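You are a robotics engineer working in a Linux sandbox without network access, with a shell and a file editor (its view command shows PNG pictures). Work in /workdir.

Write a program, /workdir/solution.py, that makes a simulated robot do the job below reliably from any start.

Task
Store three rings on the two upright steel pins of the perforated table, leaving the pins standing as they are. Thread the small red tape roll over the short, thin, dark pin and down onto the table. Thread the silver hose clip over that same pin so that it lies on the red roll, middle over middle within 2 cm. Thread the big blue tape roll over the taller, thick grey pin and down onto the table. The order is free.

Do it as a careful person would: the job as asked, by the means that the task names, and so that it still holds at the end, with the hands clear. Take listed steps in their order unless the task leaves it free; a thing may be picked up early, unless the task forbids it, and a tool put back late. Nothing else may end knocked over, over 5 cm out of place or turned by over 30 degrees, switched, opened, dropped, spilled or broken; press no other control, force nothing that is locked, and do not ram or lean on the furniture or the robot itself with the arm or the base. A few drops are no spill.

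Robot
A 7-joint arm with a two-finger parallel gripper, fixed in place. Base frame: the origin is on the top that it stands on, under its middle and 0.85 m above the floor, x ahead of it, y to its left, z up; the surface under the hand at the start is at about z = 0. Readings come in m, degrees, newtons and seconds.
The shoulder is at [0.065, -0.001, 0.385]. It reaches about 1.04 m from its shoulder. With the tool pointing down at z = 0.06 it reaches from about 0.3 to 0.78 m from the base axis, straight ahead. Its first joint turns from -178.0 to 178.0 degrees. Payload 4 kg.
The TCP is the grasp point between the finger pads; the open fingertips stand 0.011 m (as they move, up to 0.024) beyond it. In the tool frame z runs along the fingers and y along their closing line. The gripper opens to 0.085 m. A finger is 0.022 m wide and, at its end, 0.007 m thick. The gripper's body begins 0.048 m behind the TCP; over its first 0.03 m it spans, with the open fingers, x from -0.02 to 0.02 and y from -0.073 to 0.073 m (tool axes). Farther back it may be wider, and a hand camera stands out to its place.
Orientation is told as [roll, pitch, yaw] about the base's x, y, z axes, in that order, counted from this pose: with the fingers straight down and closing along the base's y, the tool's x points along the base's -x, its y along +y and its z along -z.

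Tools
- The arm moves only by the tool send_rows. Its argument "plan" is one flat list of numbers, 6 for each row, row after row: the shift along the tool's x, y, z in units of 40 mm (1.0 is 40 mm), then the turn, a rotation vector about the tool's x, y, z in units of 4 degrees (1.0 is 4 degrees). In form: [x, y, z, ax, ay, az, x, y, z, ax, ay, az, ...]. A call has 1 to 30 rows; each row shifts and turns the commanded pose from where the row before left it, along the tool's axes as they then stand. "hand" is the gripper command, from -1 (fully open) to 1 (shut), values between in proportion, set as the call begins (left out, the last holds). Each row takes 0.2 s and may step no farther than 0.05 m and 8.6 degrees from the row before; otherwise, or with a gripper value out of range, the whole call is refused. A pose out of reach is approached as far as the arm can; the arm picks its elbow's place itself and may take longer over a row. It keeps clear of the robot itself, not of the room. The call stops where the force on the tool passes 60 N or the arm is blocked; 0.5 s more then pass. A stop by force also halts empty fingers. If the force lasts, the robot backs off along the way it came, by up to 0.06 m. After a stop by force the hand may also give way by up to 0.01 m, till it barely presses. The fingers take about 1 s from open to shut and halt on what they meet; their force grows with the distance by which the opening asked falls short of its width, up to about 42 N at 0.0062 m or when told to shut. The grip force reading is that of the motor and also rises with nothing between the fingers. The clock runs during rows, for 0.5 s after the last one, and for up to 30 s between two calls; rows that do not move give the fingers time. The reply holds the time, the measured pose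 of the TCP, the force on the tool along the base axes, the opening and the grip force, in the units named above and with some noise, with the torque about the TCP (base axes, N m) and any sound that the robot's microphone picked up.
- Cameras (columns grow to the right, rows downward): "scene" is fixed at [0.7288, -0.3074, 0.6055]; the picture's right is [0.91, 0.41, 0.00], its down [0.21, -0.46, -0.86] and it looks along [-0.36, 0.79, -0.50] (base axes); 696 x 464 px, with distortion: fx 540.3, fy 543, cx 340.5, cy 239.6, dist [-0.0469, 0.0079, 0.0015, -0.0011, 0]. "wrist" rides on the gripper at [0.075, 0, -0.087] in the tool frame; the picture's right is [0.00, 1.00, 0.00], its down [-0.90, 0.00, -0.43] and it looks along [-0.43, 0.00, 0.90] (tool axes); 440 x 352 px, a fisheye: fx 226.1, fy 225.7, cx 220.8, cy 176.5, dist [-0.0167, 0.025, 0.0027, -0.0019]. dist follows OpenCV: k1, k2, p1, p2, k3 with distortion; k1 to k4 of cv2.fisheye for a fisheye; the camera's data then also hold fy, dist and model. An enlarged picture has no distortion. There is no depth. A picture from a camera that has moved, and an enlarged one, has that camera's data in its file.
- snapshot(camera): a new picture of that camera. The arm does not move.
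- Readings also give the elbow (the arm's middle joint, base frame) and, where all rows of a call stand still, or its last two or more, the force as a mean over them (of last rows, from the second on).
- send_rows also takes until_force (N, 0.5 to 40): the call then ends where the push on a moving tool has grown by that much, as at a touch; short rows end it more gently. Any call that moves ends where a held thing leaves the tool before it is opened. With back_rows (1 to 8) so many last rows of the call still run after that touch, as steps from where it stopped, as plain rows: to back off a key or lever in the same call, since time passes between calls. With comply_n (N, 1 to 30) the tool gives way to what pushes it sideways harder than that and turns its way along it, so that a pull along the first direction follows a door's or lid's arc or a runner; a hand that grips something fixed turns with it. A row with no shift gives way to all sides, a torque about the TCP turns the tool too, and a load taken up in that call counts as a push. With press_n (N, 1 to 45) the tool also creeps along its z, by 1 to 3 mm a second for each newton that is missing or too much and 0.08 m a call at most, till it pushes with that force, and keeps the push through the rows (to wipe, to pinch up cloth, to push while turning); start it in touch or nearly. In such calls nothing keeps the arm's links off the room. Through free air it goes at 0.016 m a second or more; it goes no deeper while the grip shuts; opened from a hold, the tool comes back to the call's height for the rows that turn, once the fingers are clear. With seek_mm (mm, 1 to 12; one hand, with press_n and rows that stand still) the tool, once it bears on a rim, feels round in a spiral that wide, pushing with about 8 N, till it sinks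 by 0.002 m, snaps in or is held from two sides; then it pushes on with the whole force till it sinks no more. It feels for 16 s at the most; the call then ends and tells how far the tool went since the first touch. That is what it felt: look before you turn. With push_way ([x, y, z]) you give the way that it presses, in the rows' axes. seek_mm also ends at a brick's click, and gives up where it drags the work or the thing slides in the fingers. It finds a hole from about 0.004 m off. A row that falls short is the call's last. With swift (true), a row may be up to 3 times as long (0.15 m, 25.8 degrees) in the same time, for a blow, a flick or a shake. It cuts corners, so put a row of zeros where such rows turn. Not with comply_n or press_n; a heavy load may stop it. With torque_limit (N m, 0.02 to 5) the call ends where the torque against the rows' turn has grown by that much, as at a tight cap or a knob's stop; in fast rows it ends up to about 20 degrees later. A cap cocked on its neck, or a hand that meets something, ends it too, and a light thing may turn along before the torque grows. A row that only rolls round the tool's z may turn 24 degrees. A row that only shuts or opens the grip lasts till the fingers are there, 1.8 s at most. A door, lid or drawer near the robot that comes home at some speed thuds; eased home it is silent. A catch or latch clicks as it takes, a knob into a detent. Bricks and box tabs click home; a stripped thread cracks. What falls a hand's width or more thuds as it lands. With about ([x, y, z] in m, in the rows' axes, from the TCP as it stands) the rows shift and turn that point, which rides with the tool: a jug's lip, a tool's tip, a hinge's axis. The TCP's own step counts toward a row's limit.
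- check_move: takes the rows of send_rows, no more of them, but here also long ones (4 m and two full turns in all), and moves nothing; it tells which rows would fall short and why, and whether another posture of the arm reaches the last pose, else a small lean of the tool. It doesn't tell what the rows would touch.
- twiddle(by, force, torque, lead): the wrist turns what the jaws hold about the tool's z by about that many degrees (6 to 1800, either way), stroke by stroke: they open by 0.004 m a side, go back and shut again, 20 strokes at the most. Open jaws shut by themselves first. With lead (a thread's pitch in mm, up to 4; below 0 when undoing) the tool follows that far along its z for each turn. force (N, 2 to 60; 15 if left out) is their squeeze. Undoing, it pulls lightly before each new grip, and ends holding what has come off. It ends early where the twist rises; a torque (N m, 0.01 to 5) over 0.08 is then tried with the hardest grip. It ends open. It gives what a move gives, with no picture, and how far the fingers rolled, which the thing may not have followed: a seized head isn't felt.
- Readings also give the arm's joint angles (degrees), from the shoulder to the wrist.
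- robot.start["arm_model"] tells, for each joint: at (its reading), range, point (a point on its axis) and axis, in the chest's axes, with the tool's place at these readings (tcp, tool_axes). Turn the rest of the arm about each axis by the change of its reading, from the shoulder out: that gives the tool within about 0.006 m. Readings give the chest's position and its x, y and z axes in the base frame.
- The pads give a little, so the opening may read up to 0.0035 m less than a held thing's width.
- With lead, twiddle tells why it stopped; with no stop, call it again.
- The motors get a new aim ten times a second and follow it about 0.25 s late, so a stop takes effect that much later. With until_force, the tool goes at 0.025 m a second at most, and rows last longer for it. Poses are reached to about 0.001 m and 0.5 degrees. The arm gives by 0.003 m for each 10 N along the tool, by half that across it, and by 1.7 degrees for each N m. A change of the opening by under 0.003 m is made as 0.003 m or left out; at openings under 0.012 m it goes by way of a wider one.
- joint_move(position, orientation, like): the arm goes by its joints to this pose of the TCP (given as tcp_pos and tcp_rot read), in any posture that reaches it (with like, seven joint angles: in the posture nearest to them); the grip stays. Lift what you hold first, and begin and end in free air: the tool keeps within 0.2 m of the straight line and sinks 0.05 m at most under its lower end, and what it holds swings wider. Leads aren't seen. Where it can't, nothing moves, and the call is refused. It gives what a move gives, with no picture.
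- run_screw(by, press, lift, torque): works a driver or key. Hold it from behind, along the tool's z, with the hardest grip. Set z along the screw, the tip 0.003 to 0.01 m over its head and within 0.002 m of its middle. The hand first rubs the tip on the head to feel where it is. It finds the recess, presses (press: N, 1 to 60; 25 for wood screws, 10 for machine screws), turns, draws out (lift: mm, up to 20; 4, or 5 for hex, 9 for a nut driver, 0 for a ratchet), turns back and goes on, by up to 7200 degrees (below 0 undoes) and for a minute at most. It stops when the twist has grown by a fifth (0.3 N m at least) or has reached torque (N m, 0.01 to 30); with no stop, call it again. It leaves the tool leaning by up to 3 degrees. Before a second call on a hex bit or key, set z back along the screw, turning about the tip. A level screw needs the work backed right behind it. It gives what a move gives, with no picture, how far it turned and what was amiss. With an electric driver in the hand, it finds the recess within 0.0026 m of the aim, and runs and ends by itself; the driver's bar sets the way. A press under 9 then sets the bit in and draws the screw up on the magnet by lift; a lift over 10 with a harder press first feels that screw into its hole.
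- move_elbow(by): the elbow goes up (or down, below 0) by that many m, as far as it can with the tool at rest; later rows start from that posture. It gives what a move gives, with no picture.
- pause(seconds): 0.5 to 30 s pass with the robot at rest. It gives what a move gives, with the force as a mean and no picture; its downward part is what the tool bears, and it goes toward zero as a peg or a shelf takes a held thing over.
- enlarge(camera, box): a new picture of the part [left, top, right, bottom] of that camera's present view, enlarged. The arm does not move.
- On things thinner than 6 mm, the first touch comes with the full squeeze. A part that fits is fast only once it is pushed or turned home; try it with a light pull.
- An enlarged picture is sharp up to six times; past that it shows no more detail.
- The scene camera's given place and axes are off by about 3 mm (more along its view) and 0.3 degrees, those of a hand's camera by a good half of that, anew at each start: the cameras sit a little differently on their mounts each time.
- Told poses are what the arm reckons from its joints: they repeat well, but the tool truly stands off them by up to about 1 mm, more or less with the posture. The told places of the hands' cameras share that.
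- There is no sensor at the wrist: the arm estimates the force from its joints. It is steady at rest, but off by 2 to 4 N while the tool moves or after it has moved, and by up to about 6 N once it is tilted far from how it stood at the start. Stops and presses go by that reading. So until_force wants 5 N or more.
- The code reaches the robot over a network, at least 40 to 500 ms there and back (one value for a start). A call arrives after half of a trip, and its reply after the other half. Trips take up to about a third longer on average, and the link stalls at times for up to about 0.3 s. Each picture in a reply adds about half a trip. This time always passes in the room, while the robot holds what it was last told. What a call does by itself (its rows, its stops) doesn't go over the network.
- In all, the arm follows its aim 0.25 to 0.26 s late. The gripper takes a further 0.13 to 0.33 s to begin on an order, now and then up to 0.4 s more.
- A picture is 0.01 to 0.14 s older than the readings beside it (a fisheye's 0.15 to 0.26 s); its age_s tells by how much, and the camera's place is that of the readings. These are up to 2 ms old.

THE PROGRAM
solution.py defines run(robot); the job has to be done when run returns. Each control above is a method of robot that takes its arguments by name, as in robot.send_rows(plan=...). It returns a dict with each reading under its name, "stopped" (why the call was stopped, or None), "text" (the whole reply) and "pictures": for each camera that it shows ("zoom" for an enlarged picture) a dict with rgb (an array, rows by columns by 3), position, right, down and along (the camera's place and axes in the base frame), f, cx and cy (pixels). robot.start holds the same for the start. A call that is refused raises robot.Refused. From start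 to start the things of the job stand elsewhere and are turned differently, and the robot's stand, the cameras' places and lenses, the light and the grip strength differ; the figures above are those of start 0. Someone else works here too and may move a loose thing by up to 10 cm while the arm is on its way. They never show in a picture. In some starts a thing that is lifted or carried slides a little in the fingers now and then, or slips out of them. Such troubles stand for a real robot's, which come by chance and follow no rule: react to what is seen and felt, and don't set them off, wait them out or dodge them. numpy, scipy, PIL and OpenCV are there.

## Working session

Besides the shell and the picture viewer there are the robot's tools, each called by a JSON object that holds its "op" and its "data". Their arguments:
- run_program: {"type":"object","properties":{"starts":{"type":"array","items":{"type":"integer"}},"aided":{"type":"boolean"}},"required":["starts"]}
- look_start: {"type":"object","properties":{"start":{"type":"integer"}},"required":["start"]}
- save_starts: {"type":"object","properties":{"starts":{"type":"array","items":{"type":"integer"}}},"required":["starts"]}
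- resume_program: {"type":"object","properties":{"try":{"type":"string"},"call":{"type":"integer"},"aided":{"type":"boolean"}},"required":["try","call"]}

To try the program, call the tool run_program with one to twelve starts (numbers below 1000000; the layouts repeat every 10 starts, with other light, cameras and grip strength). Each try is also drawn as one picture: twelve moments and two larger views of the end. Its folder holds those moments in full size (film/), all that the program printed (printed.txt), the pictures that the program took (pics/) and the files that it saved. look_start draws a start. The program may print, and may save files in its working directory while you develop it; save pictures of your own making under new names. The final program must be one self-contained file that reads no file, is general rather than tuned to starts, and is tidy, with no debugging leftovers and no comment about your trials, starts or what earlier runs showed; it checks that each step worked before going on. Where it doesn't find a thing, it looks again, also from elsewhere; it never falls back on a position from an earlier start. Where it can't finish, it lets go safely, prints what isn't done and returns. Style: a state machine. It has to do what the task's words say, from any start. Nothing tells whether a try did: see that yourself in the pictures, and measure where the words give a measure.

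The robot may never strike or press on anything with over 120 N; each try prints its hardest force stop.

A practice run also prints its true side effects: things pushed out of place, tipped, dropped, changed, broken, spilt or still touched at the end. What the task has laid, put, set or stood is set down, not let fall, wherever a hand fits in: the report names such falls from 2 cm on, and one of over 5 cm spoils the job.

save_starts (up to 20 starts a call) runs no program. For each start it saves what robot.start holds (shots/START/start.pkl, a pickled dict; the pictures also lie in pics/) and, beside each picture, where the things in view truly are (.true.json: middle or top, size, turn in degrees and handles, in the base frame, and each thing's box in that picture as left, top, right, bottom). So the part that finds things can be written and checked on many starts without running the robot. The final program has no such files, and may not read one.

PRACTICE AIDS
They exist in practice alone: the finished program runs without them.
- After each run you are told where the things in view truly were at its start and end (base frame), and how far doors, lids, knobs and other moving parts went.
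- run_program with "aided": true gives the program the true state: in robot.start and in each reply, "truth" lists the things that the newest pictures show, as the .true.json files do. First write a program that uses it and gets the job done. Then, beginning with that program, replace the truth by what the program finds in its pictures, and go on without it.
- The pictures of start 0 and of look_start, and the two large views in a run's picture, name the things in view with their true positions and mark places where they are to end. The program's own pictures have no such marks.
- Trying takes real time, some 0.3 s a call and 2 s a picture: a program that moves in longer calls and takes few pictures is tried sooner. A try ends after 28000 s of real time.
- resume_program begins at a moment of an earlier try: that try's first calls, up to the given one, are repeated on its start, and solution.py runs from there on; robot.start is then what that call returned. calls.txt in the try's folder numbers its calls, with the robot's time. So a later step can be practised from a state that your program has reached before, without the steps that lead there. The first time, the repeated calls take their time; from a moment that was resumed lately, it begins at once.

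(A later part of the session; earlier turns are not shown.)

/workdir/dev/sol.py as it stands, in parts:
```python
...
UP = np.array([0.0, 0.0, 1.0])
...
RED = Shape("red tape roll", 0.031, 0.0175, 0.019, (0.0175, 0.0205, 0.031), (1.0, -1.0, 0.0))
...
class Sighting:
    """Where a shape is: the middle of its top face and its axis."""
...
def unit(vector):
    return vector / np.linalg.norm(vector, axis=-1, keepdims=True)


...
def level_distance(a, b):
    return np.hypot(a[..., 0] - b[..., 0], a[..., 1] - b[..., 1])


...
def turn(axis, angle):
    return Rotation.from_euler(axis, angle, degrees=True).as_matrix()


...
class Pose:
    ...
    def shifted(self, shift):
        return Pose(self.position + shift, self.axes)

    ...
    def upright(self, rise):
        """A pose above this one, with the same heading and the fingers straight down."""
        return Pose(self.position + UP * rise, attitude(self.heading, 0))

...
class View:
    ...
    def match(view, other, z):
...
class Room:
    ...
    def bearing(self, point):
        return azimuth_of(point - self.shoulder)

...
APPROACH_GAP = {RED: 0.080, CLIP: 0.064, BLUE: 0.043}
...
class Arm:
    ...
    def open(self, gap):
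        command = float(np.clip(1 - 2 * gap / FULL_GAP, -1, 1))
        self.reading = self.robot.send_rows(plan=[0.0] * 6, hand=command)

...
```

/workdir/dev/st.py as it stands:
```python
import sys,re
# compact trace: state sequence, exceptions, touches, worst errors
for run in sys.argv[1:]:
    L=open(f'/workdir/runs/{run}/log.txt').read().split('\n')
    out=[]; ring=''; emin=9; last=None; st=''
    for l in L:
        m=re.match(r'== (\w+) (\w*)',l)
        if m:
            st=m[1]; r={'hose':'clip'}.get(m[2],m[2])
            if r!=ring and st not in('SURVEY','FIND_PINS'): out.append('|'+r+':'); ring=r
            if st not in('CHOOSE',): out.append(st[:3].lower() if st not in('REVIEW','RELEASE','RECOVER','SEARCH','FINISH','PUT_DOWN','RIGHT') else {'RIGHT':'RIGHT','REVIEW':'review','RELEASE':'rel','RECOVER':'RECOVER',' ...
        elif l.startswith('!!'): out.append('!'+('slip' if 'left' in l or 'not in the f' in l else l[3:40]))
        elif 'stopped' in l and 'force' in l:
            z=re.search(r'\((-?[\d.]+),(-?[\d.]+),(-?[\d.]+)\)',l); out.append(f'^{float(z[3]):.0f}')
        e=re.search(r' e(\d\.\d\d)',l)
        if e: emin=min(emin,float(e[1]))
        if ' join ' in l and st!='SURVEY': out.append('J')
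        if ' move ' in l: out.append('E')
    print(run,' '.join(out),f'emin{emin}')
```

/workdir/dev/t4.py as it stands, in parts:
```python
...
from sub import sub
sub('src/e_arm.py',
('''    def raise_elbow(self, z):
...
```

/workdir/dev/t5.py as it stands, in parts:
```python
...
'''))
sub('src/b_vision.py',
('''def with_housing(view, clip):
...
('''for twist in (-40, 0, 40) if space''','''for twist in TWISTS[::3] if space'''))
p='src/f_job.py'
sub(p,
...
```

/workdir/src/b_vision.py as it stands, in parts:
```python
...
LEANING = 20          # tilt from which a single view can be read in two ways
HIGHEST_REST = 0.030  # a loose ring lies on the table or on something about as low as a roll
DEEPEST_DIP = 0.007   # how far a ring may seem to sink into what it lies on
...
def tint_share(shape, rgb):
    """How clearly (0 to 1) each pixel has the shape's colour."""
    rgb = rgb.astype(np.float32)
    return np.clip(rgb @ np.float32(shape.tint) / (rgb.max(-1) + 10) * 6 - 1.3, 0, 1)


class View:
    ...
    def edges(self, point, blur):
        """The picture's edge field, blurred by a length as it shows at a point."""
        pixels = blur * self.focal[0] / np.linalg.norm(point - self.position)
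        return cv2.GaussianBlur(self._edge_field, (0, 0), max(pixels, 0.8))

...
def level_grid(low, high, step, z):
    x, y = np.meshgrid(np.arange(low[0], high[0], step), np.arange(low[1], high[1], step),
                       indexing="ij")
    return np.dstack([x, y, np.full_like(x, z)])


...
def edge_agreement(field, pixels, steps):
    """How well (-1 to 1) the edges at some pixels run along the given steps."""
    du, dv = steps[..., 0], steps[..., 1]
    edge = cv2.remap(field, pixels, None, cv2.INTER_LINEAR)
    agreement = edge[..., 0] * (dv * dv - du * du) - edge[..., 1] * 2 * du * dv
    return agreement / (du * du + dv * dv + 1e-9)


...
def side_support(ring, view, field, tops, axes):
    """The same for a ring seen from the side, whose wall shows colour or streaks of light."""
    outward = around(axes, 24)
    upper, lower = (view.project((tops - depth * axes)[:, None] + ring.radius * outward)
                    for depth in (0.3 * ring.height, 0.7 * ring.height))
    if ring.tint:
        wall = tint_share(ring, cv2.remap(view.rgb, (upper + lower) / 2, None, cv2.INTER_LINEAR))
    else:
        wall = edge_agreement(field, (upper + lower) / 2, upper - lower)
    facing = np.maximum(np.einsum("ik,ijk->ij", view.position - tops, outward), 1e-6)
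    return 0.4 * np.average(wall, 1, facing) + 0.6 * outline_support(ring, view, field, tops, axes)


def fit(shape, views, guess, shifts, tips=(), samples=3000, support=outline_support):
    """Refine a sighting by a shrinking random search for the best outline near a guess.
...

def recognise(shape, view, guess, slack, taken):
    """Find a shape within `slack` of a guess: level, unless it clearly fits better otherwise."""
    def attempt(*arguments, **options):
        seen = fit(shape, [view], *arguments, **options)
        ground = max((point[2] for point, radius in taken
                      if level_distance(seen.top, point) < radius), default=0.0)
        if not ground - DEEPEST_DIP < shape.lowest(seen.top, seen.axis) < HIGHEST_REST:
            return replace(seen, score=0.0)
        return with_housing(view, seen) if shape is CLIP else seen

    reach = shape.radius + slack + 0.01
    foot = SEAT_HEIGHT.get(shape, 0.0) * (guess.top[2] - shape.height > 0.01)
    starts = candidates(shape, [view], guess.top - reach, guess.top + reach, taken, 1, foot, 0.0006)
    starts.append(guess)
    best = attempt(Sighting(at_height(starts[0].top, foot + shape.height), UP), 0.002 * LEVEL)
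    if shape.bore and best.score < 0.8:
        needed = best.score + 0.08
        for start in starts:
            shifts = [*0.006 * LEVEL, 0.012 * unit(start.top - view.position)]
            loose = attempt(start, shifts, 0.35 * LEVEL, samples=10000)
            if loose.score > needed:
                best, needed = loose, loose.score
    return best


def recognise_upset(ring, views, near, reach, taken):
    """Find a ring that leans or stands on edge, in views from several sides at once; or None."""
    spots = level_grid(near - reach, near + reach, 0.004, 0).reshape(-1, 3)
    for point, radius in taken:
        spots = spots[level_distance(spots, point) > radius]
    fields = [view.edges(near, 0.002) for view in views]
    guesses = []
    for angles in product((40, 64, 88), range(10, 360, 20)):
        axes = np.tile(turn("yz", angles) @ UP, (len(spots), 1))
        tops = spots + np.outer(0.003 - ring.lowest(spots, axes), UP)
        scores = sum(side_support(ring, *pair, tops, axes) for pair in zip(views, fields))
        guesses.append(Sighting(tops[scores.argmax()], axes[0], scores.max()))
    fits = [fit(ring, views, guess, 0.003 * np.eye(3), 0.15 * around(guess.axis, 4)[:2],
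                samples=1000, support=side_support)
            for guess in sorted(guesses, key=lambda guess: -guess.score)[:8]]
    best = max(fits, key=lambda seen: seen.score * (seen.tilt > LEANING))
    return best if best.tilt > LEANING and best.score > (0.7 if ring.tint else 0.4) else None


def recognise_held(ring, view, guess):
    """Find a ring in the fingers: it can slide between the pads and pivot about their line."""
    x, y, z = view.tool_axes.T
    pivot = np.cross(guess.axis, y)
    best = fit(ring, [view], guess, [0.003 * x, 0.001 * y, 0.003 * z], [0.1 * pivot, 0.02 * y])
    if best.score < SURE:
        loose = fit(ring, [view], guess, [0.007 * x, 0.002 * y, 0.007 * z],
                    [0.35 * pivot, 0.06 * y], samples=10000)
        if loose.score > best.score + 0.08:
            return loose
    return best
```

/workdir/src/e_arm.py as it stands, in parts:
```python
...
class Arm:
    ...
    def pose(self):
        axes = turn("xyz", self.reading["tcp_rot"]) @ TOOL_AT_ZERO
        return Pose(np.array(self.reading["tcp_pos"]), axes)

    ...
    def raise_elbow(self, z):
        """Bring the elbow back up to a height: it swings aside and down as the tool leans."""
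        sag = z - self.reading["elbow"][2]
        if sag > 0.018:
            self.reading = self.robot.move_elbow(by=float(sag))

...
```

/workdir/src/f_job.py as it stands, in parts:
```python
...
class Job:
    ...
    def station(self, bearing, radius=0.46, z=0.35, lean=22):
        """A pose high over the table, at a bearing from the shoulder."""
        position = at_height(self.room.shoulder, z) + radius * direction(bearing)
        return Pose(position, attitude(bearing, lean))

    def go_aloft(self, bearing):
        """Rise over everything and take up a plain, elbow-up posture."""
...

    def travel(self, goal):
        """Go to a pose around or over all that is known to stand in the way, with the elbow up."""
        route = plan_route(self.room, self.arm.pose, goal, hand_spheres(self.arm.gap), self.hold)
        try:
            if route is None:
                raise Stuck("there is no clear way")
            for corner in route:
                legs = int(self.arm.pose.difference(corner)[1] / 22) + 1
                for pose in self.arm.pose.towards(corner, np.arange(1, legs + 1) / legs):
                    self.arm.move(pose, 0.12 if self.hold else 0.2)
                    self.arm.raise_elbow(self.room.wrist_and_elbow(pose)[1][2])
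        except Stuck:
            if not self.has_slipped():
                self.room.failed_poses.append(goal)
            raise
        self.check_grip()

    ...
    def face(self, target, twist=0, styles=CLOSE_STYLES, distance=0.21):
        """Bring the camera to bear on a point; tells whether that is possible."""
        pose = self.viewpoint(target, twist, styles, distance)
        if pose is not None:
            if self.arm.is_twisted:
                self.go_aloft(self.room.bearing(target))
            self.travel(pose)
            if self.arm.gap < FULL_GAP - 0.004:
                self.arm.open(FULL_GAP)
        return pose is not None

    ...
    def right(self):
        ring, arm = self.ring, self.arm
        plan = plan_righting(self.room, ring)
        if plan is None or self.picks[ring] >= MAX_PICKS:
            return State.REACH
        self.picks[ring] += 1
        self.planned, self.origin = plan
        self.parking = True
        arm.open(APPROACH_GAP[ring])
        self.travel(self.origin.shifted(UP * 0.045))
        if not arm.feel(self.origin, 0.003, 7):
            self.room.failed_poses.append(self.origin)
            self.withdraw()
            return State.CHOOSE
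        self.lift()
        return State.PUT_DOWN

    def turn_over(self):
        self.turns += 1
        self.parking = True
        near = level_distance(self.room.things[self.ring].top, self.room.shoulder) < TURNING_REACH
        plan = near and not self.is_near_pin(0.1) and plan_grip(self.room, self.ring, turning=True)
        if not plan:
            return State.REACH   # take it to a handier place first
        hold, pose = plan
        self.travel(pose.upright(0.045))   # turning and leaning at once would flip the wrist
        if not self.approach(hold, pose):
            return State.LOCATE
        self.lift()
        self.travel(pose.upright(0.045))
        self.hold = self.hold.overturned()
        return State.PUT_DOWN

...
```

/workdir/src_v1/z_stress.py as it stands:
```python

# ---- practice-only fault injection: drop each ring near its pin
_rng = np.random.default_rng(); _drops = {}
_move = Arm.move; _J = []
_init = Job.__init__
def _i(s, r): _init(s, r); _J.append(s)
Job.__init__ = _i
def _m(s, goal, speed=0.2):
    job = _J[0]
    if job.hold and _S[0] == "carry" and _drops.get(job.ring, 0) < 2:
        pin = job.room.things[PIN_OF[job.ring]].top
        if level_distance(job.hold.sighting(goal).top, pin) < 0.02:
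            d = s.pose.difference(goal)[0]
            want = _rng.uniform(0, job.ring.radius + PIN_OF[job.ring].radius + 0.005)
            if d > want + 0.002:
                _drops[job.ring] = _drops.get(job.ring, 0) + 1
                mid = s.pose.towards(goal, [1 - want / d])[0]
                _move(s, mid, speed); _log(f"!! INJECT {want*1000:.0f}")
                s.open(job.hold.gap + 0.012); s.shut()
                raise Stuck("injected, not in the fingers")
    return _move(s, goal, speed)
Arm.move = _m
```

```bash
cd /workdir && V=1 J=2 timeout 578 python3 dev/u5.py /tmp/vB.py > /tmp/o.txt; cut -d' ' -f1,2,5- /tmp/o.txt | paste - -
```

```text
015_48 clip ok e4 t89/88 s0.55 13s	015_48 clip ok e1 t35/38 s0.57 13s
015_48 clip ok-none  12s	015_49 red ok e1 t89/90 s0.79 13s
015_49 red ok e2 t90/90 s0.85 13s	015_50 red ok e0 t79/80 s0.82 12s
015_50 clip WRONG e6 t24/50 s0.43 11s	015_50 clip ok e3 t89/88 s0.58 11s
015_51 clip ok e1 t54/59 s0.65 11s	015_51 clip ok e2 t40/46 s0.40 11s
015_52 red ok e1 t90/90 s0.83 12s	015_52 clip ok e3 t90/88 s0.53 11s
015_53 clip ok e8 t37/36 s0.54 11s	015_53 clip ok e4 t90/90 s0.51 11s
016_54 clip ok e9 t27/37 s0.46 9s	016_54 clip ok e3 t89/89 s0.51 14s
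016_55 clip WRONG e227 t89/0 s0.53 14s	016_55 clip ok e2 t47/48 s0.40 14s
016_56 red ok e2 t84/90 s0.76 15s	016_56 red ok e1 t59/60 s0.81 9s
016_57 red ok-none  15s	016_58 red ok e3 t43/43 s0.73 9s
016_58 clip ok e9 t22/37 s0.48 8s	016_59 clip ok e8 t26/29 s0.55 8s
016_59 clip ok e2 t22/30 s0.57 10s	016_59 clip ok e6 t69/67 s0.51 9s
018_72 red ok e2 t44/43 s0.88 9s	018_72 clip ok e2 t43/45 s0.51 7s
018_72 clip ok e9 t25/31 s0.51 7s	018_72 clip ok e2 t89/88 s0.57 11s
018_72 clip ok e8 t26/26 s0.49 7s	018_73 red ok e0 t63/63 s0.88 9s
018_73 red ok e1 t86/87 s0.85 15s	018_73 clip ok e6 t52/51 s0.58 7s
018_73 clip ok e4 t90/88 s0.61 11s	018_77 clip ok e1 t23/29 s0.60 8s
018_77 clip WRONG e77 t89/16 s0.54 12s	018_79 clip ok-none  7s
029_80 clip ok e5 t88/88 s0.48 12s	029_84 clip ok e2 t89/88 s0.51 12s
029_89 clip ok e5 t89/88 s0.58 13s	029_89 clip ok e4 t89/88 s0.61 13s
030_94 clip ok e6 t90/89 s0.50 13s	030_96 clip ok e3 t89/88 s0.57 12s
031_3006 clip ok e4 t90/89 s0.56 12s	032_3010 clip ok e6 t89/89 s0.50 12s
033_3011 clip ok e6 t89/89 s0.50 12s	033_3011 clip ok e5 t88/89 s0.52 12s
033_3021 clip ok e5 t89/89 s0.57 14s	033_3038 clip ok e5 t90/89 s0.47 13s
033_3038 clip ok e6 t90/89 s0.59 12s	033_3038 clip WRONG e109 t23/89 s0.51 11s
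Counter({'ok': 45, 'ok-none': 3}) least ok ['s0.40', 's0.40', 's0.46', 's0.47', 's0.48']	
```

```bash
cd /workdir && cat dev/sub.py && cp -r src src_v4 && python3 - <<'E'
import sys; sys.path.insert(0,'dev')
p='src/b_vision.py'; s=open(p).read()
def sub(a,b):
    global s
    assert s.count(a)==1,(s.count(a),a); s=s.replace(a,b)
sub('''    """The same for a ring seen from the side, whose wall shows colour or streaks of light."""
''','''    """The same for a ring seen from the side, whose wall is red or else streaked with light."""
''')
sub('''    if ring.tint:
        wall = tint_share(ring, cv2.remap(view.rgb, (upper + lower) / 2, None, cv2.INTER_LINEAR))
    else:
        wall = edge_agreement(field, (upper + lower) / 2, upper - lower)
''','''    red = tint_share(RED, cv2.remap(view.rgb, (upper + lower) / 2, None, cv2.INTER_LINEAR))
    wall = red if ring is RED else edge_agreement(field, (upper + lower) / 2, upper - lower) - red
''')
sub('''def recognise(shape, view, guess, slack, taken):
''','''def can_rest(shape, top, axis, taken):
    """Whether a shape at a pose lies on the table or on the things taken, not in or over them."""
    ground = np.max([point[2] * (level_distance(top, point) < radius) for point, radius in taken],
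                    0, initial=0.0)
    lowest = shape.lowest(top, axis)
    return (ground - DEEPEST_DIP < lowest) & (lowest < HIGHEST_REST)


def recognise(shape, view, guess, slack, taken):
''')
sub('''        ground = max((point[2] for point, radius in taken
                      if level_distance(seen.top, point) < radius), default=0.0)
        if not ground - DEEPEST_DIP < shape.lowest(seen.top, seen.axis) < HIGHEST_REST:
''','''        if not can_rest(shape, seen.top, seen.axis, taken):
''')
a=s.index('def recognise_upset'); b=s.index('def recognise_held')
s=s[:a]+'''def recognise_upset(ring, views, near, reach, taken):
    """Find a ring that leans or stands on edge, in views from several sides at once; or None."""
    def support(poses, blur):
        tops, axes = poses[:, 0], unit(poses[:, 1])
        return can_rest(ring, tops, axes, taken) * sum(
            side_support(ring, view, view.edges(near, blur), tops, axes) for view in views)

    spots = level_grid(near - reach, near + reach, 0.004, 0).reshape(-1, 3)
    crowd = []
    for angles in product((35, 60, 88), np.linspace(10, 370, 17, endpoint=False)):
        axes = np.tile(turn("yz", angles) @ UP, (len(spots), 1))
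        poses = np.stack([spots + np.outer(0.003 - ring.lowest(spots, axes), UP), axes], 1)
        crowd += list(poses[np.argsort(-support(poses, 0.002))[:12]])
    random = np.random.default_rng(0)
    for scale in 0.8 ** np.arange(5):   # each guess climbs by itself, so that none is crowded out
        steps = random.normal(size=(12, len(crowd), 2, 3)) * scale * [[0.002], [0.1]]
        trials = np.vstack([[crowd], crowd + steps])
        scores = support(np.vstack(trials), 0.0016 * scale).reshape(len(trials), -1)
        crowd = trials[scores.argmax(0), np.arange(len(crowd))]
    fits = [fit(ring, views, Sighting(top, unit(axis)), 0.003 * np.eye(3), 0.15 * np.eye(3),
                samples=1000, support=side_support)
            for top, axis in crowd[np.argsort(-scores.max(0))[:6]]]
    return max((seen for seen in fits if seen.score > (0.7 if ring is RED else 0.38)
                and seen.tilt > LEANING and can_rest(ring, seen.top, seen.axis, taken)),
               key=lambda seen: seen.score, default=None)


'''+s[b:]
open(p,'w').write(s)
E
V=1 J=2 timeout 578 python3 dev/u5.py > /tmp/o.txt; cut -d' ' -f1,2,5- /tmp/o.txt | paste - -
```

```text
def sub(p,*pairs):
    s=open(p).read()
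    for a,b in pairs:
        assert s.count(a)==1,(p,a,s.count(a))
        s=s.replace(a,b)
    open(p,'w').write(s)
def part(p,a,b):
    s=open(p).read(); i=s.index(a); return s[i:s.index(b,i)]
015_48 clip ok e4 t89/88 s0.55 11s	015_48 clip ok e1 t35/38 s0.57 11s
015_48 clip ok-none  11s	015_49 red ok e1 t89/90 s0.79 12s
015_49 red ok e2 t90/90 s0.85 12s	015_50 red ok e0 t79/80 s0.82 12s
015_50 clip WRONG e6 t24/50 s0.43 11s	015_50 clip ok e3 t89/88 s0.58 11s
015_51 clip ok e1 t54/59 s0.65 12s	015_51 clip ok e2 t40/46 s0.40 12s
015_52 red ok e1 t90/90 s0.83 15s	015_52 clip ok e3 t90/88 s0.53 13s
015_53 clip ok e8 t37/36 s0.54 13s	015_53 clip ok e4 t90/90 s0.51 12s
016_54 clip ok e3 t39/37 s0.46 12s	016_54 clip ok e3 t89/89 s0.51 17s
016_55 clip WRONG e227 t89/0 s0.53 17s	016_55 clip ok e2 t47/48 s0.40 17s
016_56 red ok e2 t85/90 s0.76 16s	016_56 red ok e1 t59/60 s0.81 10s
016_57 red ok-none  14s	016_58 red ok e3 t43/43 s0.73 10s
016_58 clip ok e8 t36/37 s0.44 10s	016_59 clip ok e8 t26/29 s0.55 10s
016_59 clip ok e2 t22/30 s0.57 12s	016_59 clip ok e6 t69/67 s0.51 11s
018_72 red ok e2 t44/43 s0.88 10s	018_72 clip ok e2 t43/45 s0.51 9s
018_72 clip ok e9 t25/31 s0.51 9s	018_72 clip ok e3 t89/88 s0.57 13s
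018_72 clip ok e8 t26/26 s0.49 9s	018_73 red ok e0 t63/63 s0.88 12s
018_73 red ok e1 t86/87 s0.85 17s	018_73 clip ok e6 t52/51 s0.58 10s
018_73 clip ok e4 t90/88 s0.61 13s	018_77 clip ok e1 t23/29 s0.60 9s
018_77 clip WRONG e77 t89/16 s0.54 14s	018_79 clip ok-none  9s
029_80 clip ok e5 t88/88 s0.48 13s	029_84 clip ok e2 t89/88 s0.51 13s
029_89 clip ok e5 t89/88 s0.58 15s	029_89 clip ok e4 t89/88 s0.61 14s
030_94 clip ok e6 t90/89 s0.50 14s	030_96 clip ok e3 t89/88 s0.57 14s
031_3006 clip ok e4 t90/89 s0.56 15s	032_3010 clip ok e6 t89/89 s0.50 15s
033_3011 clip ok e6 t89/89 s0.50 13s	033_3011 clip ok e5 t88/89 s0.52 13s
033_3021 clip ok e5 t89/89 s0.57 12s	033_3038 clip ok e5 t90/89 s0.47 12s
033_3038 clip ok e6 t90/89 s0.59 13s	033_3038 clip ok e5 t90/89 s0.45 12s
Counter({'ok': 46, 'WRONG': 3}) least ok ['s0.40', 's0.40', 's0.44', 's0.45', 's0.46']	
```

```bash
cd /workdir && grep -n -B5 "out of reach" runs/033_start3038/log.txt | cut -c1-175; grep -c . runs/033_start3038/log.txt; cat runs/033_start3038/printed.txt | cut -c1-150 | tail -20
```

```text
516-    #300 t569.8 send n8  (558.6,91.5,107.0) [0.0, 0.0, 169.9] F[0.0, -0.8, -0.7] gap85.3/0.0 q[29, 51, 31, 95, 145, -44, -172] e0.65  
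517-    #301 t570.9 move n0  (558.7,91.5,107.2) [0.0, 0.0, 169.9] F[0.5, -1.2, -0.8] gap85.3/0.1 q[27, 50, 27, 95, 149, -43, -175] e0.65  
518-    #302 t573.1 send n8  (557.6,92.8,93.7) [-0.1, 0.1, 150.0] F[0.3, -1.0, -0.3] gap85.3/0.0 q[41, 61, 53, 96, 122, -56, -175] e0.58  
519-    #303 t574.1 move n0  (557.7,92.8,94.0) [-0.1, 0.1, 150.0] F[0.1, -1.0, -0.4] gap85.3/0.1 q[41, 61, 53, 96, 122, -56, -175] e0.59  
520-    #304 t575.9 send n8  (554.5,90.8,86.0) [-0.2, 0.2, 138.6] F[0.3, -0.2, 1.2] gap85.3/0.0 q[51, 91, 96, 97, 89, -96, -175] e0.37  
521:!! Stuck a pose is out of reach
--
924-    #517 t1003.6 send n8  (469.8,397.2,122.1) [-0.2, 16.1, -127.8] F[-0.4, -0.3, -0.3] gap85.3/0.1 q[38, 47, -8, 98, 7, 20, 4] e0.67  
925-    #518 t1005.8 send n8  (456.1,400.1,116.8) [0.1, 23.9, -148.4] F[0.6, -1.2, -0.9] gap85.3/0.1 q[56, 46, 11, 108, -2, 4, -17] e0.68  
926-    #519 t1008.1 send n8  (440.6,402.4,110.4) [0.0, 32.2, -167.9] F[0.5, -0.5, -0.5] gap85.3/0.0 q[81, 52, 32, 111, -18, 0, -34] e0.64  
927-    #520 t1013.2 move n0  (442.5,420.7,112.0) [-3.4, 33.4, -168.1] F[-1.5, -1.1, -1.9] gap85.3/0.1 q[75, 50, 23, 111, -56, -6, 7] e0.65  
928-    #521 t1015.5 send n8  (424.3,386.6,105.8) [4.1, 39.9, 173.1] F[0.2, 0.0, -0.5] gap85.3/0.0 q[75, 54, 10, 103, -116, -36, 45] e0.63  
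929:!! Stuck a pose is out of reach
1156
Step GRIP was cut short: the ring is not in the fingers
Step TURN_OVER was cut short: the ring is not in the fingers
Step PUT_DOWN was cut short: stopped in row 5: the held thing left the tool; the commanded pose is now the measured one
Step TURN_OVER was cut short: a pose is out of reach
Step CARRY was cut short: stopped in row 6: the held thing left the tool; the commanded pose is now the measured one
Step RIGHT was cut short: the ring is not in the fingers
Step SEARCH was cut short: a pose is out of reach
Not done: the hose clip is not stored on the short pin.
```

```bash
cd /workdir && python3 - <<'E'
import re,glob,numpy as np
rows=[]
for log in sorted(glob.glob('runs/0[23]*/log.txt')):
    prev=None
    for l in open(log):
        m=re.match(r'\s+#(\d+) t([\d.]+) (\w+) .*?\(([-\d.,]+)\) \[(.*?)\] F.*q\[(.*?)\] e([\d.]+)',l)
        if not m: continue
        cur=(np.array(eval(m[4])),eval(m[6]),float(m[7]))
        if m[3]=='move' and prev: rows.append((np.linalg.norm(cur[0]-prev[0]),prev[1][5],cur[1][5],cur[2]-prev[2],log[5:-8],m[1]))
        prev=cur
print(len(rows))
for r in sorted(rows,reverse=True)[:12]: print(np.round(r[0],1),r[1:3],round(r[3],2),r[4:])
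q=np.array([[r[0],abs(r[1])] for r in rows])
for a,b in ((0,5),(5,10),(10,15),(15,25),(25,200)):
    s=q[(q[:,1]>=a)&(q[:,1]<b),0]; print(a,b,len(s),s.max() if len(s) else '')
E
```

```text
465
18.5 (0, -6) 0.01 ('033_start3038', '520')
5.0 (0, -25) 0.05 ('029_start84', '123')
1.9 (30, 34) 0.17 ('029_start89', '87')
1.7 (30, 43) 0.17 ('029_start89', '104')
1.7 (-3, -15) 0.02 ('030_start94', '98')
1.4 (53, 52) 0.03 ('032_start3017', '178')
1.3 (2, 9) 0.02 ('031_start3005', '215')
1.3 (22, 31) 0.02 ('033_start3011', '123')
1.3 (-43, -39) 0.01 ('033_start3038', '526')
1.3 (4, 23) 0.05 ('030_start94', '168')
1.2 (5, 16) 0.03 ('031_start3006', '288')
1.2 (62, 66) 0.02 ('032_start3010', '233')
0 5 16 18.467809832245955
5 10 36 1.2369316876853245
10 15 27 1.1789826122551685
15 25 34 1.3190905958273333
25 200 352 1.8708286933869707
```

```bash
cd /workdir && python3 - <<'E'
import sys; sys.path.insert(0,'dev')
from sub import sub
sub('src/e_arm.py',('''        if sag > 0.018:
''','''        bent = abs(self.reading["joint angles"][5]) > 6   # a straight wrist would let the tool stray
        if sag > 0.018 and bent:
'''))
sub('src/f_job.py',
('''    def travel(self, goal):
''','''    def untwist(self, target):
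        """Take up the plain posture towards a point, if the arm has strayed far from it."""
        if self.arm.is_twisted:
            self.go_aloft(self.room.bearing(target))

    def travel(self, goal):
'''),
('''            if self.arm.is_twisted:
                self.go_aloft(self.room.bearing(target))
            self.travel(pose)
''','''            self.untwist(target)
            self.travel(pose)
'''),
('''        if self.arm.is_twisted:
            self.go_aloft(bearings[0])
        if self.arm.gap''','''        self.untwist(self.station(bearings[0]).position)
        if self.arm.gap'''),
('''        self.parking = True
        arm.open(APPROACH_GAP[ring])
        self.travel(self.origin.shifted(UP * 0.045))
''','''        self.parking = True
        self.untwist(self.origin.position)
        arm.open(APPROACH_GAP[ring])
        self.travel(self.origin.shifted(UP * 0.045))
'''),
('''        hold, pose = plan
        self.travel(pose.upright(0.045))   #''','''        hold, pose = plan
        self.untwist(pose.position)
        self.travel(pose.upright(0.045))   #'''))
E
dev/build.sh flip; awk 'length>100' src/[a-f]*.py; cat dev/build.sh; cat src/z_stress.py
```

```text
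1705 solution.py
        bent = abs(self.reading["joint angles"][5]) > 6   # a straight wrist would let the tool stray
#!/bin/bash
cd /workdir
cat src/[a-f]_*.py > solution.py
cp solution.py dev/sol.py
[ -n "$1" ] && cat src/z_dev.py >> solution.py
[ "$1" = stress ] && cat src/z_stress.py >> solution.py
[ "$1" = flip ] && cat src/z_flip.py >> solution.py
python3 -c "import ast;ast.parse(open('solution.py').read())" && wc -l solution.py

# ---- practice-only fault injection: drop the small rings near their pin
_rng = np.random.default_rng(); _drops = {}
_move = Arm.move; _J = []
_init = Job.__init__
def _i(s, r): _init(s, r); _J.append(s)
Job.__init__ = _i
_N = {RED: 2, CLIP: 5, BLUE: 0}
def _m(s, goal, speed=0.2):
    job = _J[0]
    if job.hold and _S[0] == "carry" and _drops.get(job.ring, 0) < _N[job.ring]:
        pin = job.room.things[PIN_OF[job.ring]].top
        if level_distance(job.hold.sighting(goal).top, pin) < 0.02:
            d = s.pose.difference(goal)[0]
            want = _rng.uniform(job.ring.bore - 0.010, job.ring.radius + PIN_OF[job.ring].radius + 0.005)
            if d > want + 0.002:
                _drops[job.ring] = _drops.get(job.ring, 0) + 1
                mid = s.pose.towards(goal, [1 - want / d])[0]
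                _move(s, mid, speed); _log(f"!! INJECT {want*1000:.0f}")
                s.open(job.hold.gap + 0.012); s.shut()
                raise Stuck("injected, not in the fingers")
    return _move(s, goal, speed)
Arm.move = _m
```

```bash
cd /workdir && python3 - <<'E'
import sys; sys.path.insert(0,'dev')
from sub import sub
sub('src/e_arm.py',('''        bent = abs(self.reading["joint angles"][5]) > 6   # a straight wrist would let the tool stray
''','''        bent = abs(self.reading["joint angles"][5]) > 6   # a straight wrist lets the tool stray
'''))
E
dev/build.sh flip
```

```text
1705 solution.py
```

{"op": "run_program", "data": {"starts": [3011,3038,3041,3048,3043,3047], "aided": true}}

```text
start 3011: the program ran to its end; ended at 724 s after 390 calls; force stops 0; side effects: none; picture: runs/034_start3011/film.png
truly, at the start (base frame, m): insulating tape middle [0.594, 0.356, 0.01], turned -49.0 degrees; short stop pin middle [0.5, 0.4, 0.005], turned 90.0 degrees; hose clip middle [0.48, 0.566, 0.006], turned 169.0 degrees; masking tape middle [0.609, 0.61, 0.013], turned 144.0 degrees; long stop pin middle [0.35, 0.55, 0.023], turned 90.0 degrees; grey metal block middle [0.315, 0.166, 0.144], turned 90.0 degrees; steel base plate middle [0.284, 0.169, 0.01], turned 90.0 degrees; touch sensor switch middle [0.196, 0.614, 0.072], slid to 0.0 (shut 0.0, open 0.012); laser cladding head middle [0.214, 0.617, 0.042], turned -59.0 degrees; fibre dust cap middle [0.309, 0.676, 0.04], turned -59.0 degrees
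truly, at the end (base frame, m): insulating tape middle [0.499, 0.401, 0.01], turned -40.0 degrees; short stop pin middle [0.5, 0.4, 0.005], turned 90.0 degrees; hose clip middle [0.497, 0.404, 0.025], turned -141.0 degrees; masking tape middle [0.344, 0.538, 0.013], turned 160.0 degrees; long stop pin middle [0.35, 0.55, 0.023], turned 90.0 degrees; touch sensor switch middle [0.196, 0.614, 0.072], slid to 0.0 (shut 0.0, open 0.012); fibre dust cap middle [0.309, 0.676, 0.04], turned -59.0 degrees; laser cladding head middle [0.214, 0.617, 0.042], turned -59.0 degrees; worn copper nozzle middle [0.091, 0.543, 0.04], turned -59.0 degrees; grey metal block middle [0.315, 0.166, 0.144], turned 90.0 degrees; steel base plate middle [0.284, 0.169, 0.01], turned 90.0 degrees; flange nut middle [0.05, 0.25, 0.052], turned 90.0 degrees
truly, parts that move: touch sensor switch slides from 0 (shut) to 12 (open) mm: 0 at the start, 0 to 0 on the way, 0 at the end
Step GRIP was cut short: the ring is not in the fingers
Step TURN_OVER was cut short: the ring is not in the fingers
Step TURN_OVER was cut short: the ring is not in the fingers
All three rings are stored on their pins.

start 3038: the program ran to its end; ended at 725 s after 396 calls; force stops 0; side effects: none; picture: runs/034_start3038/film.png
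truly, at the start (base frame, m): insulating tape middle [0.56, 0.091, 0.01], turned -87.0 degrees; short stop pin middle [0.5, 0.4, 0.005], turned 90.0 degrees; hose clip middle [0.502, 0.46, 0.006], turned 131.0 degrees; masking tape middle [0.655, 0.478, 0.013], turned -170.0 degrees; long stop pin middle [0.35, 0.55, 0.023], turned 90.0 degrees; grey metal block middle [0.316, 0.166, 0.144], turned 90.0 degrees; steel base plate middle [0.284, 0.169, 0.01], turned 90.0 degrees; flange nut middle [0.05, 0.25, 0.052], turned 90.0 degrees; touch sensor switch middle [0.196, 0.614, 0.072], slid to 0.0 (shut 0.0, open 0.012); laser cladding head middle [0.214, 0.617, 0.042], turned -59.0 degrees; worn copper nozzle middle [0.091, 0.543, 0.04], turned -59.0 degrees; strap clamp middle [0.041, 0.248, 0.014], turned 102.0 degrees; fibre dust cap middle [0.309, 0.676, 0.04], turned -59.0 degrees
truly, at the end (base frame, m): insulating tape middle [0.5, 0.401, 0.01], turned -55.0 degrees; short stop pin middle [0.5, 0.4, 0.005], turned 90.0 degrees; hose clip middle [0.505, 0.398, 0.025], turned 65.0 degrees; masking tape middle [0.361, 0.544, 0.013], turned -145.0 degrees; long stop pin middle [0.35, 0.55, 0.023], turned 90.0 degrees; fibre dust cap middle [0.309, 0.676, 0.04], turned -59.0 degrees; touch sensor switch middle [0.196, 0.614, 0.072], slid to 0.0 (shut 0.0, open 0.012); laser cladding head middle [0.214, 0.617, 0.042], turned -59.0 degrees; worn copper nozzle middle [0.091, 0.543, 0.04], turned -59.0 degrees; grey metal block middle [0.316, 0.166, 0.144], turned 90.0 degrees; steel base plate middle [0.284, 0.169, 0.01], turned 90.0 degrees
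truly, parts that move: touch sensor switch slides from 0 (shut) to 12 (open) mm: 0 at the start, 0 to 0 on the way, 0 at the end
Step TURN_OVER was cut short: the ring is not in the fingers
Step TURN_OVER was cut short: stopped in row 6: the held thing left the tool; the commanded pose is now the measured one
Step TURN_OVER was cut short: the ring is not in the fingers
All three rings are stored on their pins.

start 3041: the program ran to its end; ended at 858 s after 450 calls; force stops 0; side effects: none; picture: runs/034_start3041/film.png
truly, at the start (base frame, m): insulating tape middle [0.594, 0.356, 0.01], turned -49.0 degrees; short stop pin middle [0.5, 0.4, 0.005], turned 90.0 degrees; hose clip middle [0.48, 0.566, 0.006], turned 169.0 degrees; masking tape middle [0.609, 0.61, 0.013], turned 144.0 degrees; long stop pin middle [0.35, 0.55, 0.023], turned 90.0 degrees; touch sensor switch middle [0.196, 0.614, 0.072], slid to 0.0 (shut 0.0, open 0.012); worn copper nozzle middle [0.091, 0.543, 0.04], turned -59.0 degrees; laser cladding head middle [0.214, 0.617, 0.042], turned -59.0 degrees; flange nut middle [0.05, 0.25, 0.052], turned 90.0 degrees; fibre dust cap middle [0.309, 0.676, 0.04], turned -59.0 degrees; strap clamp middle [0.041, 0.248, 0.014], turned 102.0 degrees; grey metal block middle [0.315, 0.166, 0.144], turned 90.0 degrees
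truly, at the end (base frame, m): insulating tape middle [0.501, 0.401, 0.01], turned -41.0 degrees; short stop pin middle [0.5, 0.4, 0.005], turned 90.0 degrees; hose clip middle [0.504, 0.405, 0.025], turned 142.0 degrees; masking tape middle [0.343, 0.539, 0.013], turned 163.0 degrees; long stop pin middle [0.35, 0.55, 0.023], turned 90.0 degrees; touch sensor switch middle [0.196, 0.614, 0.072], slid to 0.0 (shut 0.0, open 0.012); fibre dust cap middle [0.309, 0.676, 0.04], turned -59.0 degrees; laser cladding head middle [0.214, 0.617, 0.042], turned -59.0 degrees; worn copper nozzle middle [0.091, 0.543, 0.04], turned -59.0 degrees; grey metal block middle [0.315, 0.166, 0.144], turned 90.0 degrees; steel base plate middle [0.284, 0.169, 0.01], turned 90.0 degrees; flange nut middle [0.05, 0.25, 0.052], turned 90.0 degrees; strap clamp middle [0.041, 0.248, 0.014], turned 102.0 degrees
truly, parts that move: touch sensor switch slides from 0 (shut) to 12 (open) mm: 0 at the start, 0 to 0 on the way, 0 at the end
Step TURN_OVER was cut short: stopped in row 7: the held thing left the tool; the commanded pose is now the measured one
Step CARRY was cut short: stopped in row 4: the held thing left the tool; the commanded pose is now the measured one
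Step TURN_OVER was cut short: the ring is not in the fingers
All three rings are stored on their pins.

start 3048: the program ran to its end; ended at 447 s after 251 calls; force stops 0; side effects: none; picture: runs/034_start3048/film.png
truly, at the start (base frame, m): insulating tape middle [0.56, 0.091, 0.01], turned -87.0 degrees; short stop pin middle [0.5, 0.4, 0.005], turned 90.0 degrees; hose clip middle [0.502, 0.46, 0.006], turned 131.0 degrees; masking tape middle [0.655, 0.478, 0.013], turned -170.0 degrees; long stop pin middle [0.35, 0.55, 0.023], turned 90.0 degrees; grey metal block middle [0.315, 0.166, 0.144], turned 90.0 degrees; steel base plate middle [0.284, 0.169, 0.01], turned 90.0 degrees
truly, at the end (base frame, m): insulating tape middle [0.5, 0.401, 0.01], turned -53.0 degrees; short stop pin middle [0.5, 0.4, 0.005], turned 90.0 degrees; hose clip middle [0.505, 0.405, 0.025], turned 133.0 degrees; masking tape middle [0.36, 0.542, 0.013], turned -145.0 degrees; long stop pin middle [0.35, 0.55, 0.023], turned 90.0 degrees; fibre dust cap middle [0.309, 0.676, 0.04], turned -59.0 degrees; touch sensor switch middle [0.196, 0.614, 0.072], slid to 0.0 (shut 0.0, open 0.012); laser cladding head middle [0.214, 0.617, 0.042], turned -59.0 degrees; worn copper nozzle middle [0.091, 0.543, 0.04], turned -59.0 degrees; grey metal block middle [0.315, 0.166, 0.144], turned 90.0 degrees; steel base plate middle [0.284, 0.169, 0.01], turned 90.0 degrees; flange nut middle [0.05, 0.25, 0.052], turned 90.0 degrees
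truly, parts that move: touch sensor switch slides from 0 (shut) to 12 (open) mm: 0 at the start, 0 to 0 on the way, 0 at the end
All three rings are stored on their pins.

start 3043: the program ran to its end; ended at 586 s after 323 calls; force stops 0; side effects: none; picture: runs/034_start3043/film.png
truly, at the start (base frame, m): insulating tape middle [0.57, 0.09, 0.01], turned 174.0 degrees; short stop pin middle [0.5, 0.4, 0.005], turned 90.0 degrees; hose clip middle [0.556, 0.641, 0.006], turned 148.0 degrees; masking tape middle [0.64, 0.466, 0.013], turned -158.0 degrees; long stop pin middle [0.35, 0.55, 0.023], turned 90.0 degrees; worn copper nozzle middle [0.091, 0.543, 0.04], turned -59.0 degrees; touch sensor switch middle [0.196, 0.614, 0.072], slid to 0.0 (shut 0.0, open 0.012); flange nut middle [0.05, 0.25, 0.052], turned 90.0 degrees; laser cladding head middle [0.214, 0.617, 0.042], turned -59.0 degrees; strap clamp middle [0.041, 0.248, 0.014], turned 102.0 degrees; grey metal block middle [0.315, 0.166, 0.144], turned 90.0 degrees; fibre dust cap middle [0.309, 0.676, 0.04], turned -59.0 degrees
truly, at the end (base frame, m): insulating tape middle [0.501, 0.402, 0.01], turned -153.0 degrees; short stop pin middle [0.5, 0.4, 0.005], turned 90.0 degrees; hose clip middle [0.502, 0.399, 0.025], turned 26.0 degrees; masking tape middle [0.361, 0.543, 0.013], turned -136.0 degrees; long stop pin middle [0.35, 0.55, 0.023], turned 90.0 degrees; fibre dust cap middle [0.309, 0.676, 0.04], turned -59.0 degrees; touch sensor switch middle [0.196, 0.614, 0.072], slid to 0.0 (shut 0.0, open 0.012); laser cladding head middle [0.214, 0.617, 0.042], turned -59.0 degrees; worn copper nozzle middle [0.091, 0.543, 0.04], turned -59.0 degrees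; grey metal block middle [0.315, 0.166, 0.144], turned 90.0 degrees; steel base plate middle [0.284, 0.169, 0.01], turned 90.0 degrees; flange nut middle [0.05, 0.25, 0.052], turned 90.0 degrees
truly, parts that move: touch sensor switch slides from 0 (shut) to 12 (open) mm: 0 at the start, 0 to 0 on the way, 0 at the end
Step GRIP was cut short: the ring is not in the fingers
Step TURN_OVER was cut short: the ring is not in the fingers
All three rings are stored on their pins.

start 3047: the program ran to its end; ended at 510 s after 287 calls; force stops 0; side effects: none; picture: runs/034_start3047/film.png
truly, at the start (base frame, m): insulating tape middle [0.627, 0.114, 0.01], turned 112.0 degrees; short stop pin middle [0.5, 0.4, 0.005], turned 90.0 degrees; hose clip middle [0.489, 0.608, 0.006], turned -45.0 degrees; masking tape middle [0.638, 0.427, 0.013], turned -160.0 degrees; long stop pin middle [0.35, 0.55, 0.023], turned 90.0 degrees; grey metal block middle [0.315, 0.166, 0.144], turned 90.0 degrees; steel base plate middle [0.284, 0.169, 0.01], turned 90.0 degrees
truly, at the end (base frame, m): insulating tape middle [0.5, 0.4, 0.01], turned 144.0 degrees; short stop pin middle [0.5, 0.4, 0.005], turned 90.0 degrees; hose clip middle [0.5, 0.396, 0.025], turned -1.0 degrees; masking tape middle [0.36, 0.543, 0.013], turned -132.0 degrees; long stop pin middle [0.35, 0.55, 0.023], turned 90.0 degrees; fibre dust cap middle [0.309, 0.676, 0.04], turned -59.0 degrees; touch sensor switch middle [0.196, 0.614, 0.072], slid to 0.0 (shut 0.0, open 0.012); laser cladding head middle [0.214, 0.617, 0.042], turned -59.0 degrees; worn copper nozzle middle [0.091, 0.543, 0.04], turned -59.0 degrees; grey metal block middle [0.315, 0.166,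 0.144], turned 90.0 degrees; steel base plate middle [0.284, 0.169, 0.01], turned 90.0 degrees; flange nut middle [0.05, 0.25, 0.052], turned 90.0 degrees
truly, parts that move: touch sensor switch slides from 0 (shut) to 12 (open) mm: 0 at the start, 0 to 0 on the way, 0 at the end
Step GRIP was cut short: the ring is not in the fingers
All three rings are stored on their pins.
```

```bash
cd /workdir && python3 dev/st.py $(ls runs | grep ^034) | sed 's/ E//g'; grep -B3 "not in the fingers" runs/034_*/log.txt | grep "send\|Stuck" | sed 's/runs.034_start//; s/F\[.*\] gap/gap/; s/q\[.*\] e/e/' | cut -c1-150
```

```text
034_start3011 sur fin |red: loc rea gri car thr sea ^21 rel loc |clip: loc tur rea gri ^61 !slip RECOVER loc tur rea gri PUTDOWN ^26 |blue: loc rea gri car thr sea ^33 rel loc J J |clip: loc tur ^54 !slip RECOVER loc tur !slip RECOVER loc tur PUTDOWN ^38 loc SEARCH RIGHT PUTDOWN ^35 loc !FLIPPED tur PUTDOWN ^38 loc rea gri car thr sea ^45 rel loc review end emin0.39
034_start3038 sur fin |red: loc rea gri car thr sea ^22 rel loc |clip: loc tur rea gri PUTDOWN ^24 |blue: loc rea gri car thr sea ^46 rel loc |clip: loc tur PUTDOWN ^29 loc !FLIPPED tur ^50 !slip RECOVER loc tur !slip RECOVER loc SEARCH RIGHT PUTDOWN ^29 loc tur ^57 !slip RECOVER loc tur PUTDOWN ^28 loc rea gri car car thr sea ^44 rel loc review end emin0.42
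034_start3041 sur fin |red: loc rea gri car thr sea ^23 rel loc |clip: loc tur rea gri PUTDOWN ^26 |blue: loc rea gri car thr sea ^32 rel loc J |clip: loc tur PUTDOWN ^32 loc tur PUTDOWN ^24 loc tur !slip RECOVER loc !FLIPPED tur PUTDOWN ^29 loc rea gri car !slip RECOVER loc SEARCH tur rea gri PUTDOWN ^26 loc tur ^52 !slip RECOVER loc tur PUTDOWN ^30 loc rea gri car thr sea ^44 rel loc review end emin0.39
034_start3043 sur fin |red: loc rea gri car thr sea ^22 rel loc |clip: loc tur rea loc SEARCH tur rea gri !slip RECOVER loc tur rea gri PUTDOWN ^27 |blue: loc rea gri car thr sea ^34 rel loc J |clip: loc tur PUTDOWN ^27 loc !FLIPPED tur ^53 !slip RECOVER loc tur PUTDOWN ^26 loc rea gri car thr sea ^43 rel loc review end emin0.41
034_start3047 sur fin |red: loc rea gri car thr sea ^22 rel loc |clip: loc tur rea gri PUTDOWN ^27 |blue: loc rea gri ^66 !slip RECOVER loc rea gri car thr sea ^35 rel loc |clip: loc tur PUTDOWN ^29 loc !FLIPPED tur PUTDOWN ^32 loc rea gri car thr sea ^44 rel loc review end emin0.36
034_start3048 sur fin |red: loc rea gri car thr sea ^33 rel loc |clip: loc tur rea gri PUTDOWN ^24 |blue: loc rea gri car thr sea ^31 rel loc |clip: loc tur PUTDOWN ^28 loc !FLIPPED tur PUTDOWN ^28 loc rea gri car thr sea ^44 rel loc review end emin0.42
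3011/log.txt-    #101 t180.1 send n1 {'hand': 1.0} (479.0,560.3,25.1) [0.0, 10.1, -86.8] gap40.7/33.1 e0.50  
3011/log.txt-    #102 t182.4 send n8 {'until_force': 12} (479.0,560.8,60.6) [0.0, 10.2, -86.2] gap30.0/0.0 e0.53 stopped in row 8: the held thing left
3011/log.txt:!! Stuck the ring is not in the fingers
3011/log.txt-    #178 t326.3 send n1 {'hand': 1.0} (597.8,339.5,22.7) [-0.6, 60.2, -77.2] gap41.0/33.0 e0.42  
3011/log.txt-    #179 t328.3 send n8 {'until_force': 12} (598.4,339.0,53.8) [-0.5, 60.1, -77.2] gap29.6/0.1 e0.45 stopped in row 8: the held thing lef
3011/log.txt:!! Stuck the ring is not in the fingers
3011/log.txt-    #203 t369.6 send n1 {'hand': 1.0} (600.7,328.5,22.1) [-0.4, 60.0, -68.2] gap39.9/34.0 e0.39  
3011/log.txt-    #204 t371.9 send n8 {'until_force': 12} (600.9,328.7,57.8) [-0.3, 60.0, -68.2] gap36.1/1.2 e0.42  
3011/log.txt:!! Stuck the ring is not in the fingers
3038/log.txt-    #198 t360.8 send n1 {'hand': 1.0} (570.5,92.1,22.3) [0.3, 60.1, 108.6] gap48.1/26.7 e0.45  
3038/log.txt-    #199 t362.5 send n8 {'until_force': 12} (570.5,91.7,50.2) [0.1, 60.0, 108.5] gap35.1/1.0 e0.47 stopped in row 7: the held thing left 
3038/log.txt:!! Stuck the ring is not in the fingers
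3038/log.txt-    #309 t578.5 send n1 {'hand': 1.0} (557.9,91.2,22.5) [-0.3, 60.0, 98.5] gap41.3/26.4 e0.45  
3038/log.txt-    #310 t580.6 send n8 {'until_force': 12} (557.8,91.1,57.4) [-0.3, 59.9, 98.5] gap5.1/0.5 e0.48 stopped in row 8: the held thing left t
3038/log.txt:!! Stuck the ring is not in the fingers
3041/log.txt-    #363 t701.9 send n1 {'hand': 1.0} (591.9,344.6,22.3) [-0.3, 60.0, -76.2] gap49.3/33.5 e0.42  
3041/log.txt-    #364 t704.0 send n8 {'until_force': 12} (591.2,344.7,52.1) [-0.2, 60.0, -76.2] gap38.0/0.1 e0.44 stopped in row 7: the held thing lef
3041/log.txt:!! Stuck the ring is not in the fingers
3043/log.txt-    #108 t183.0 send n1 {'hand': 1.0} (602.5,665.2,26.5) [-0.1, 35.2, -118.8] gap40.2/21.6 e0.44  
3043/log.txt-    #109 t185.2 send n8 {'until_force': 12} (602.1,665.1,61.3) [-0.1, 35.2, -118.8] gap35.9/1.5 e0.47  
3043/log.txt:!! Stuck the ring is not in the fingers
3043/log.txt-    #235 t433.5 send n1 {'hand': 1.0} (579.1,71.8,22.2) [0.3, 60.2, -100.8] gap40.2/21.5 e0.46  
3043/log.txt-    #236 t435.6 send n8 {'until_force': 12} (578.4,71.9,53.2) [0.2, 60.2, -100.9] gap0.0/13.3 e0.49 stopped in row 8: the held thing left
3043/log.txt:!! Stuck the ring is not in the fingers
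3047/log.txt-    #130 t229.6 send n1 {'hand': 1.0} (679.2,408.1,31.3) [0.0, 49.8, -103.3] gap20.8/23.0 e0.48  
3047/log.txt-    #131 t231.7 send n7 {'until_force': 12} (679.2,408.6,66.2) [-0.1, 49.8, -103.4] gap0.0/18.8 e0.51 stopped in row 7: the held thing le
3047/log.txt:!! Stuck the ring is not in the fingers
```

```bash
cd /workdir && sed -i 's/_N = {RED: 2, CLIP: 5, BLUE: 0}/_N = {RED: 0, CLIP: 2, BLUE: 0}/' src/z_stress.py && dev/build.sh stress
```

```text
1717 solution.py
```

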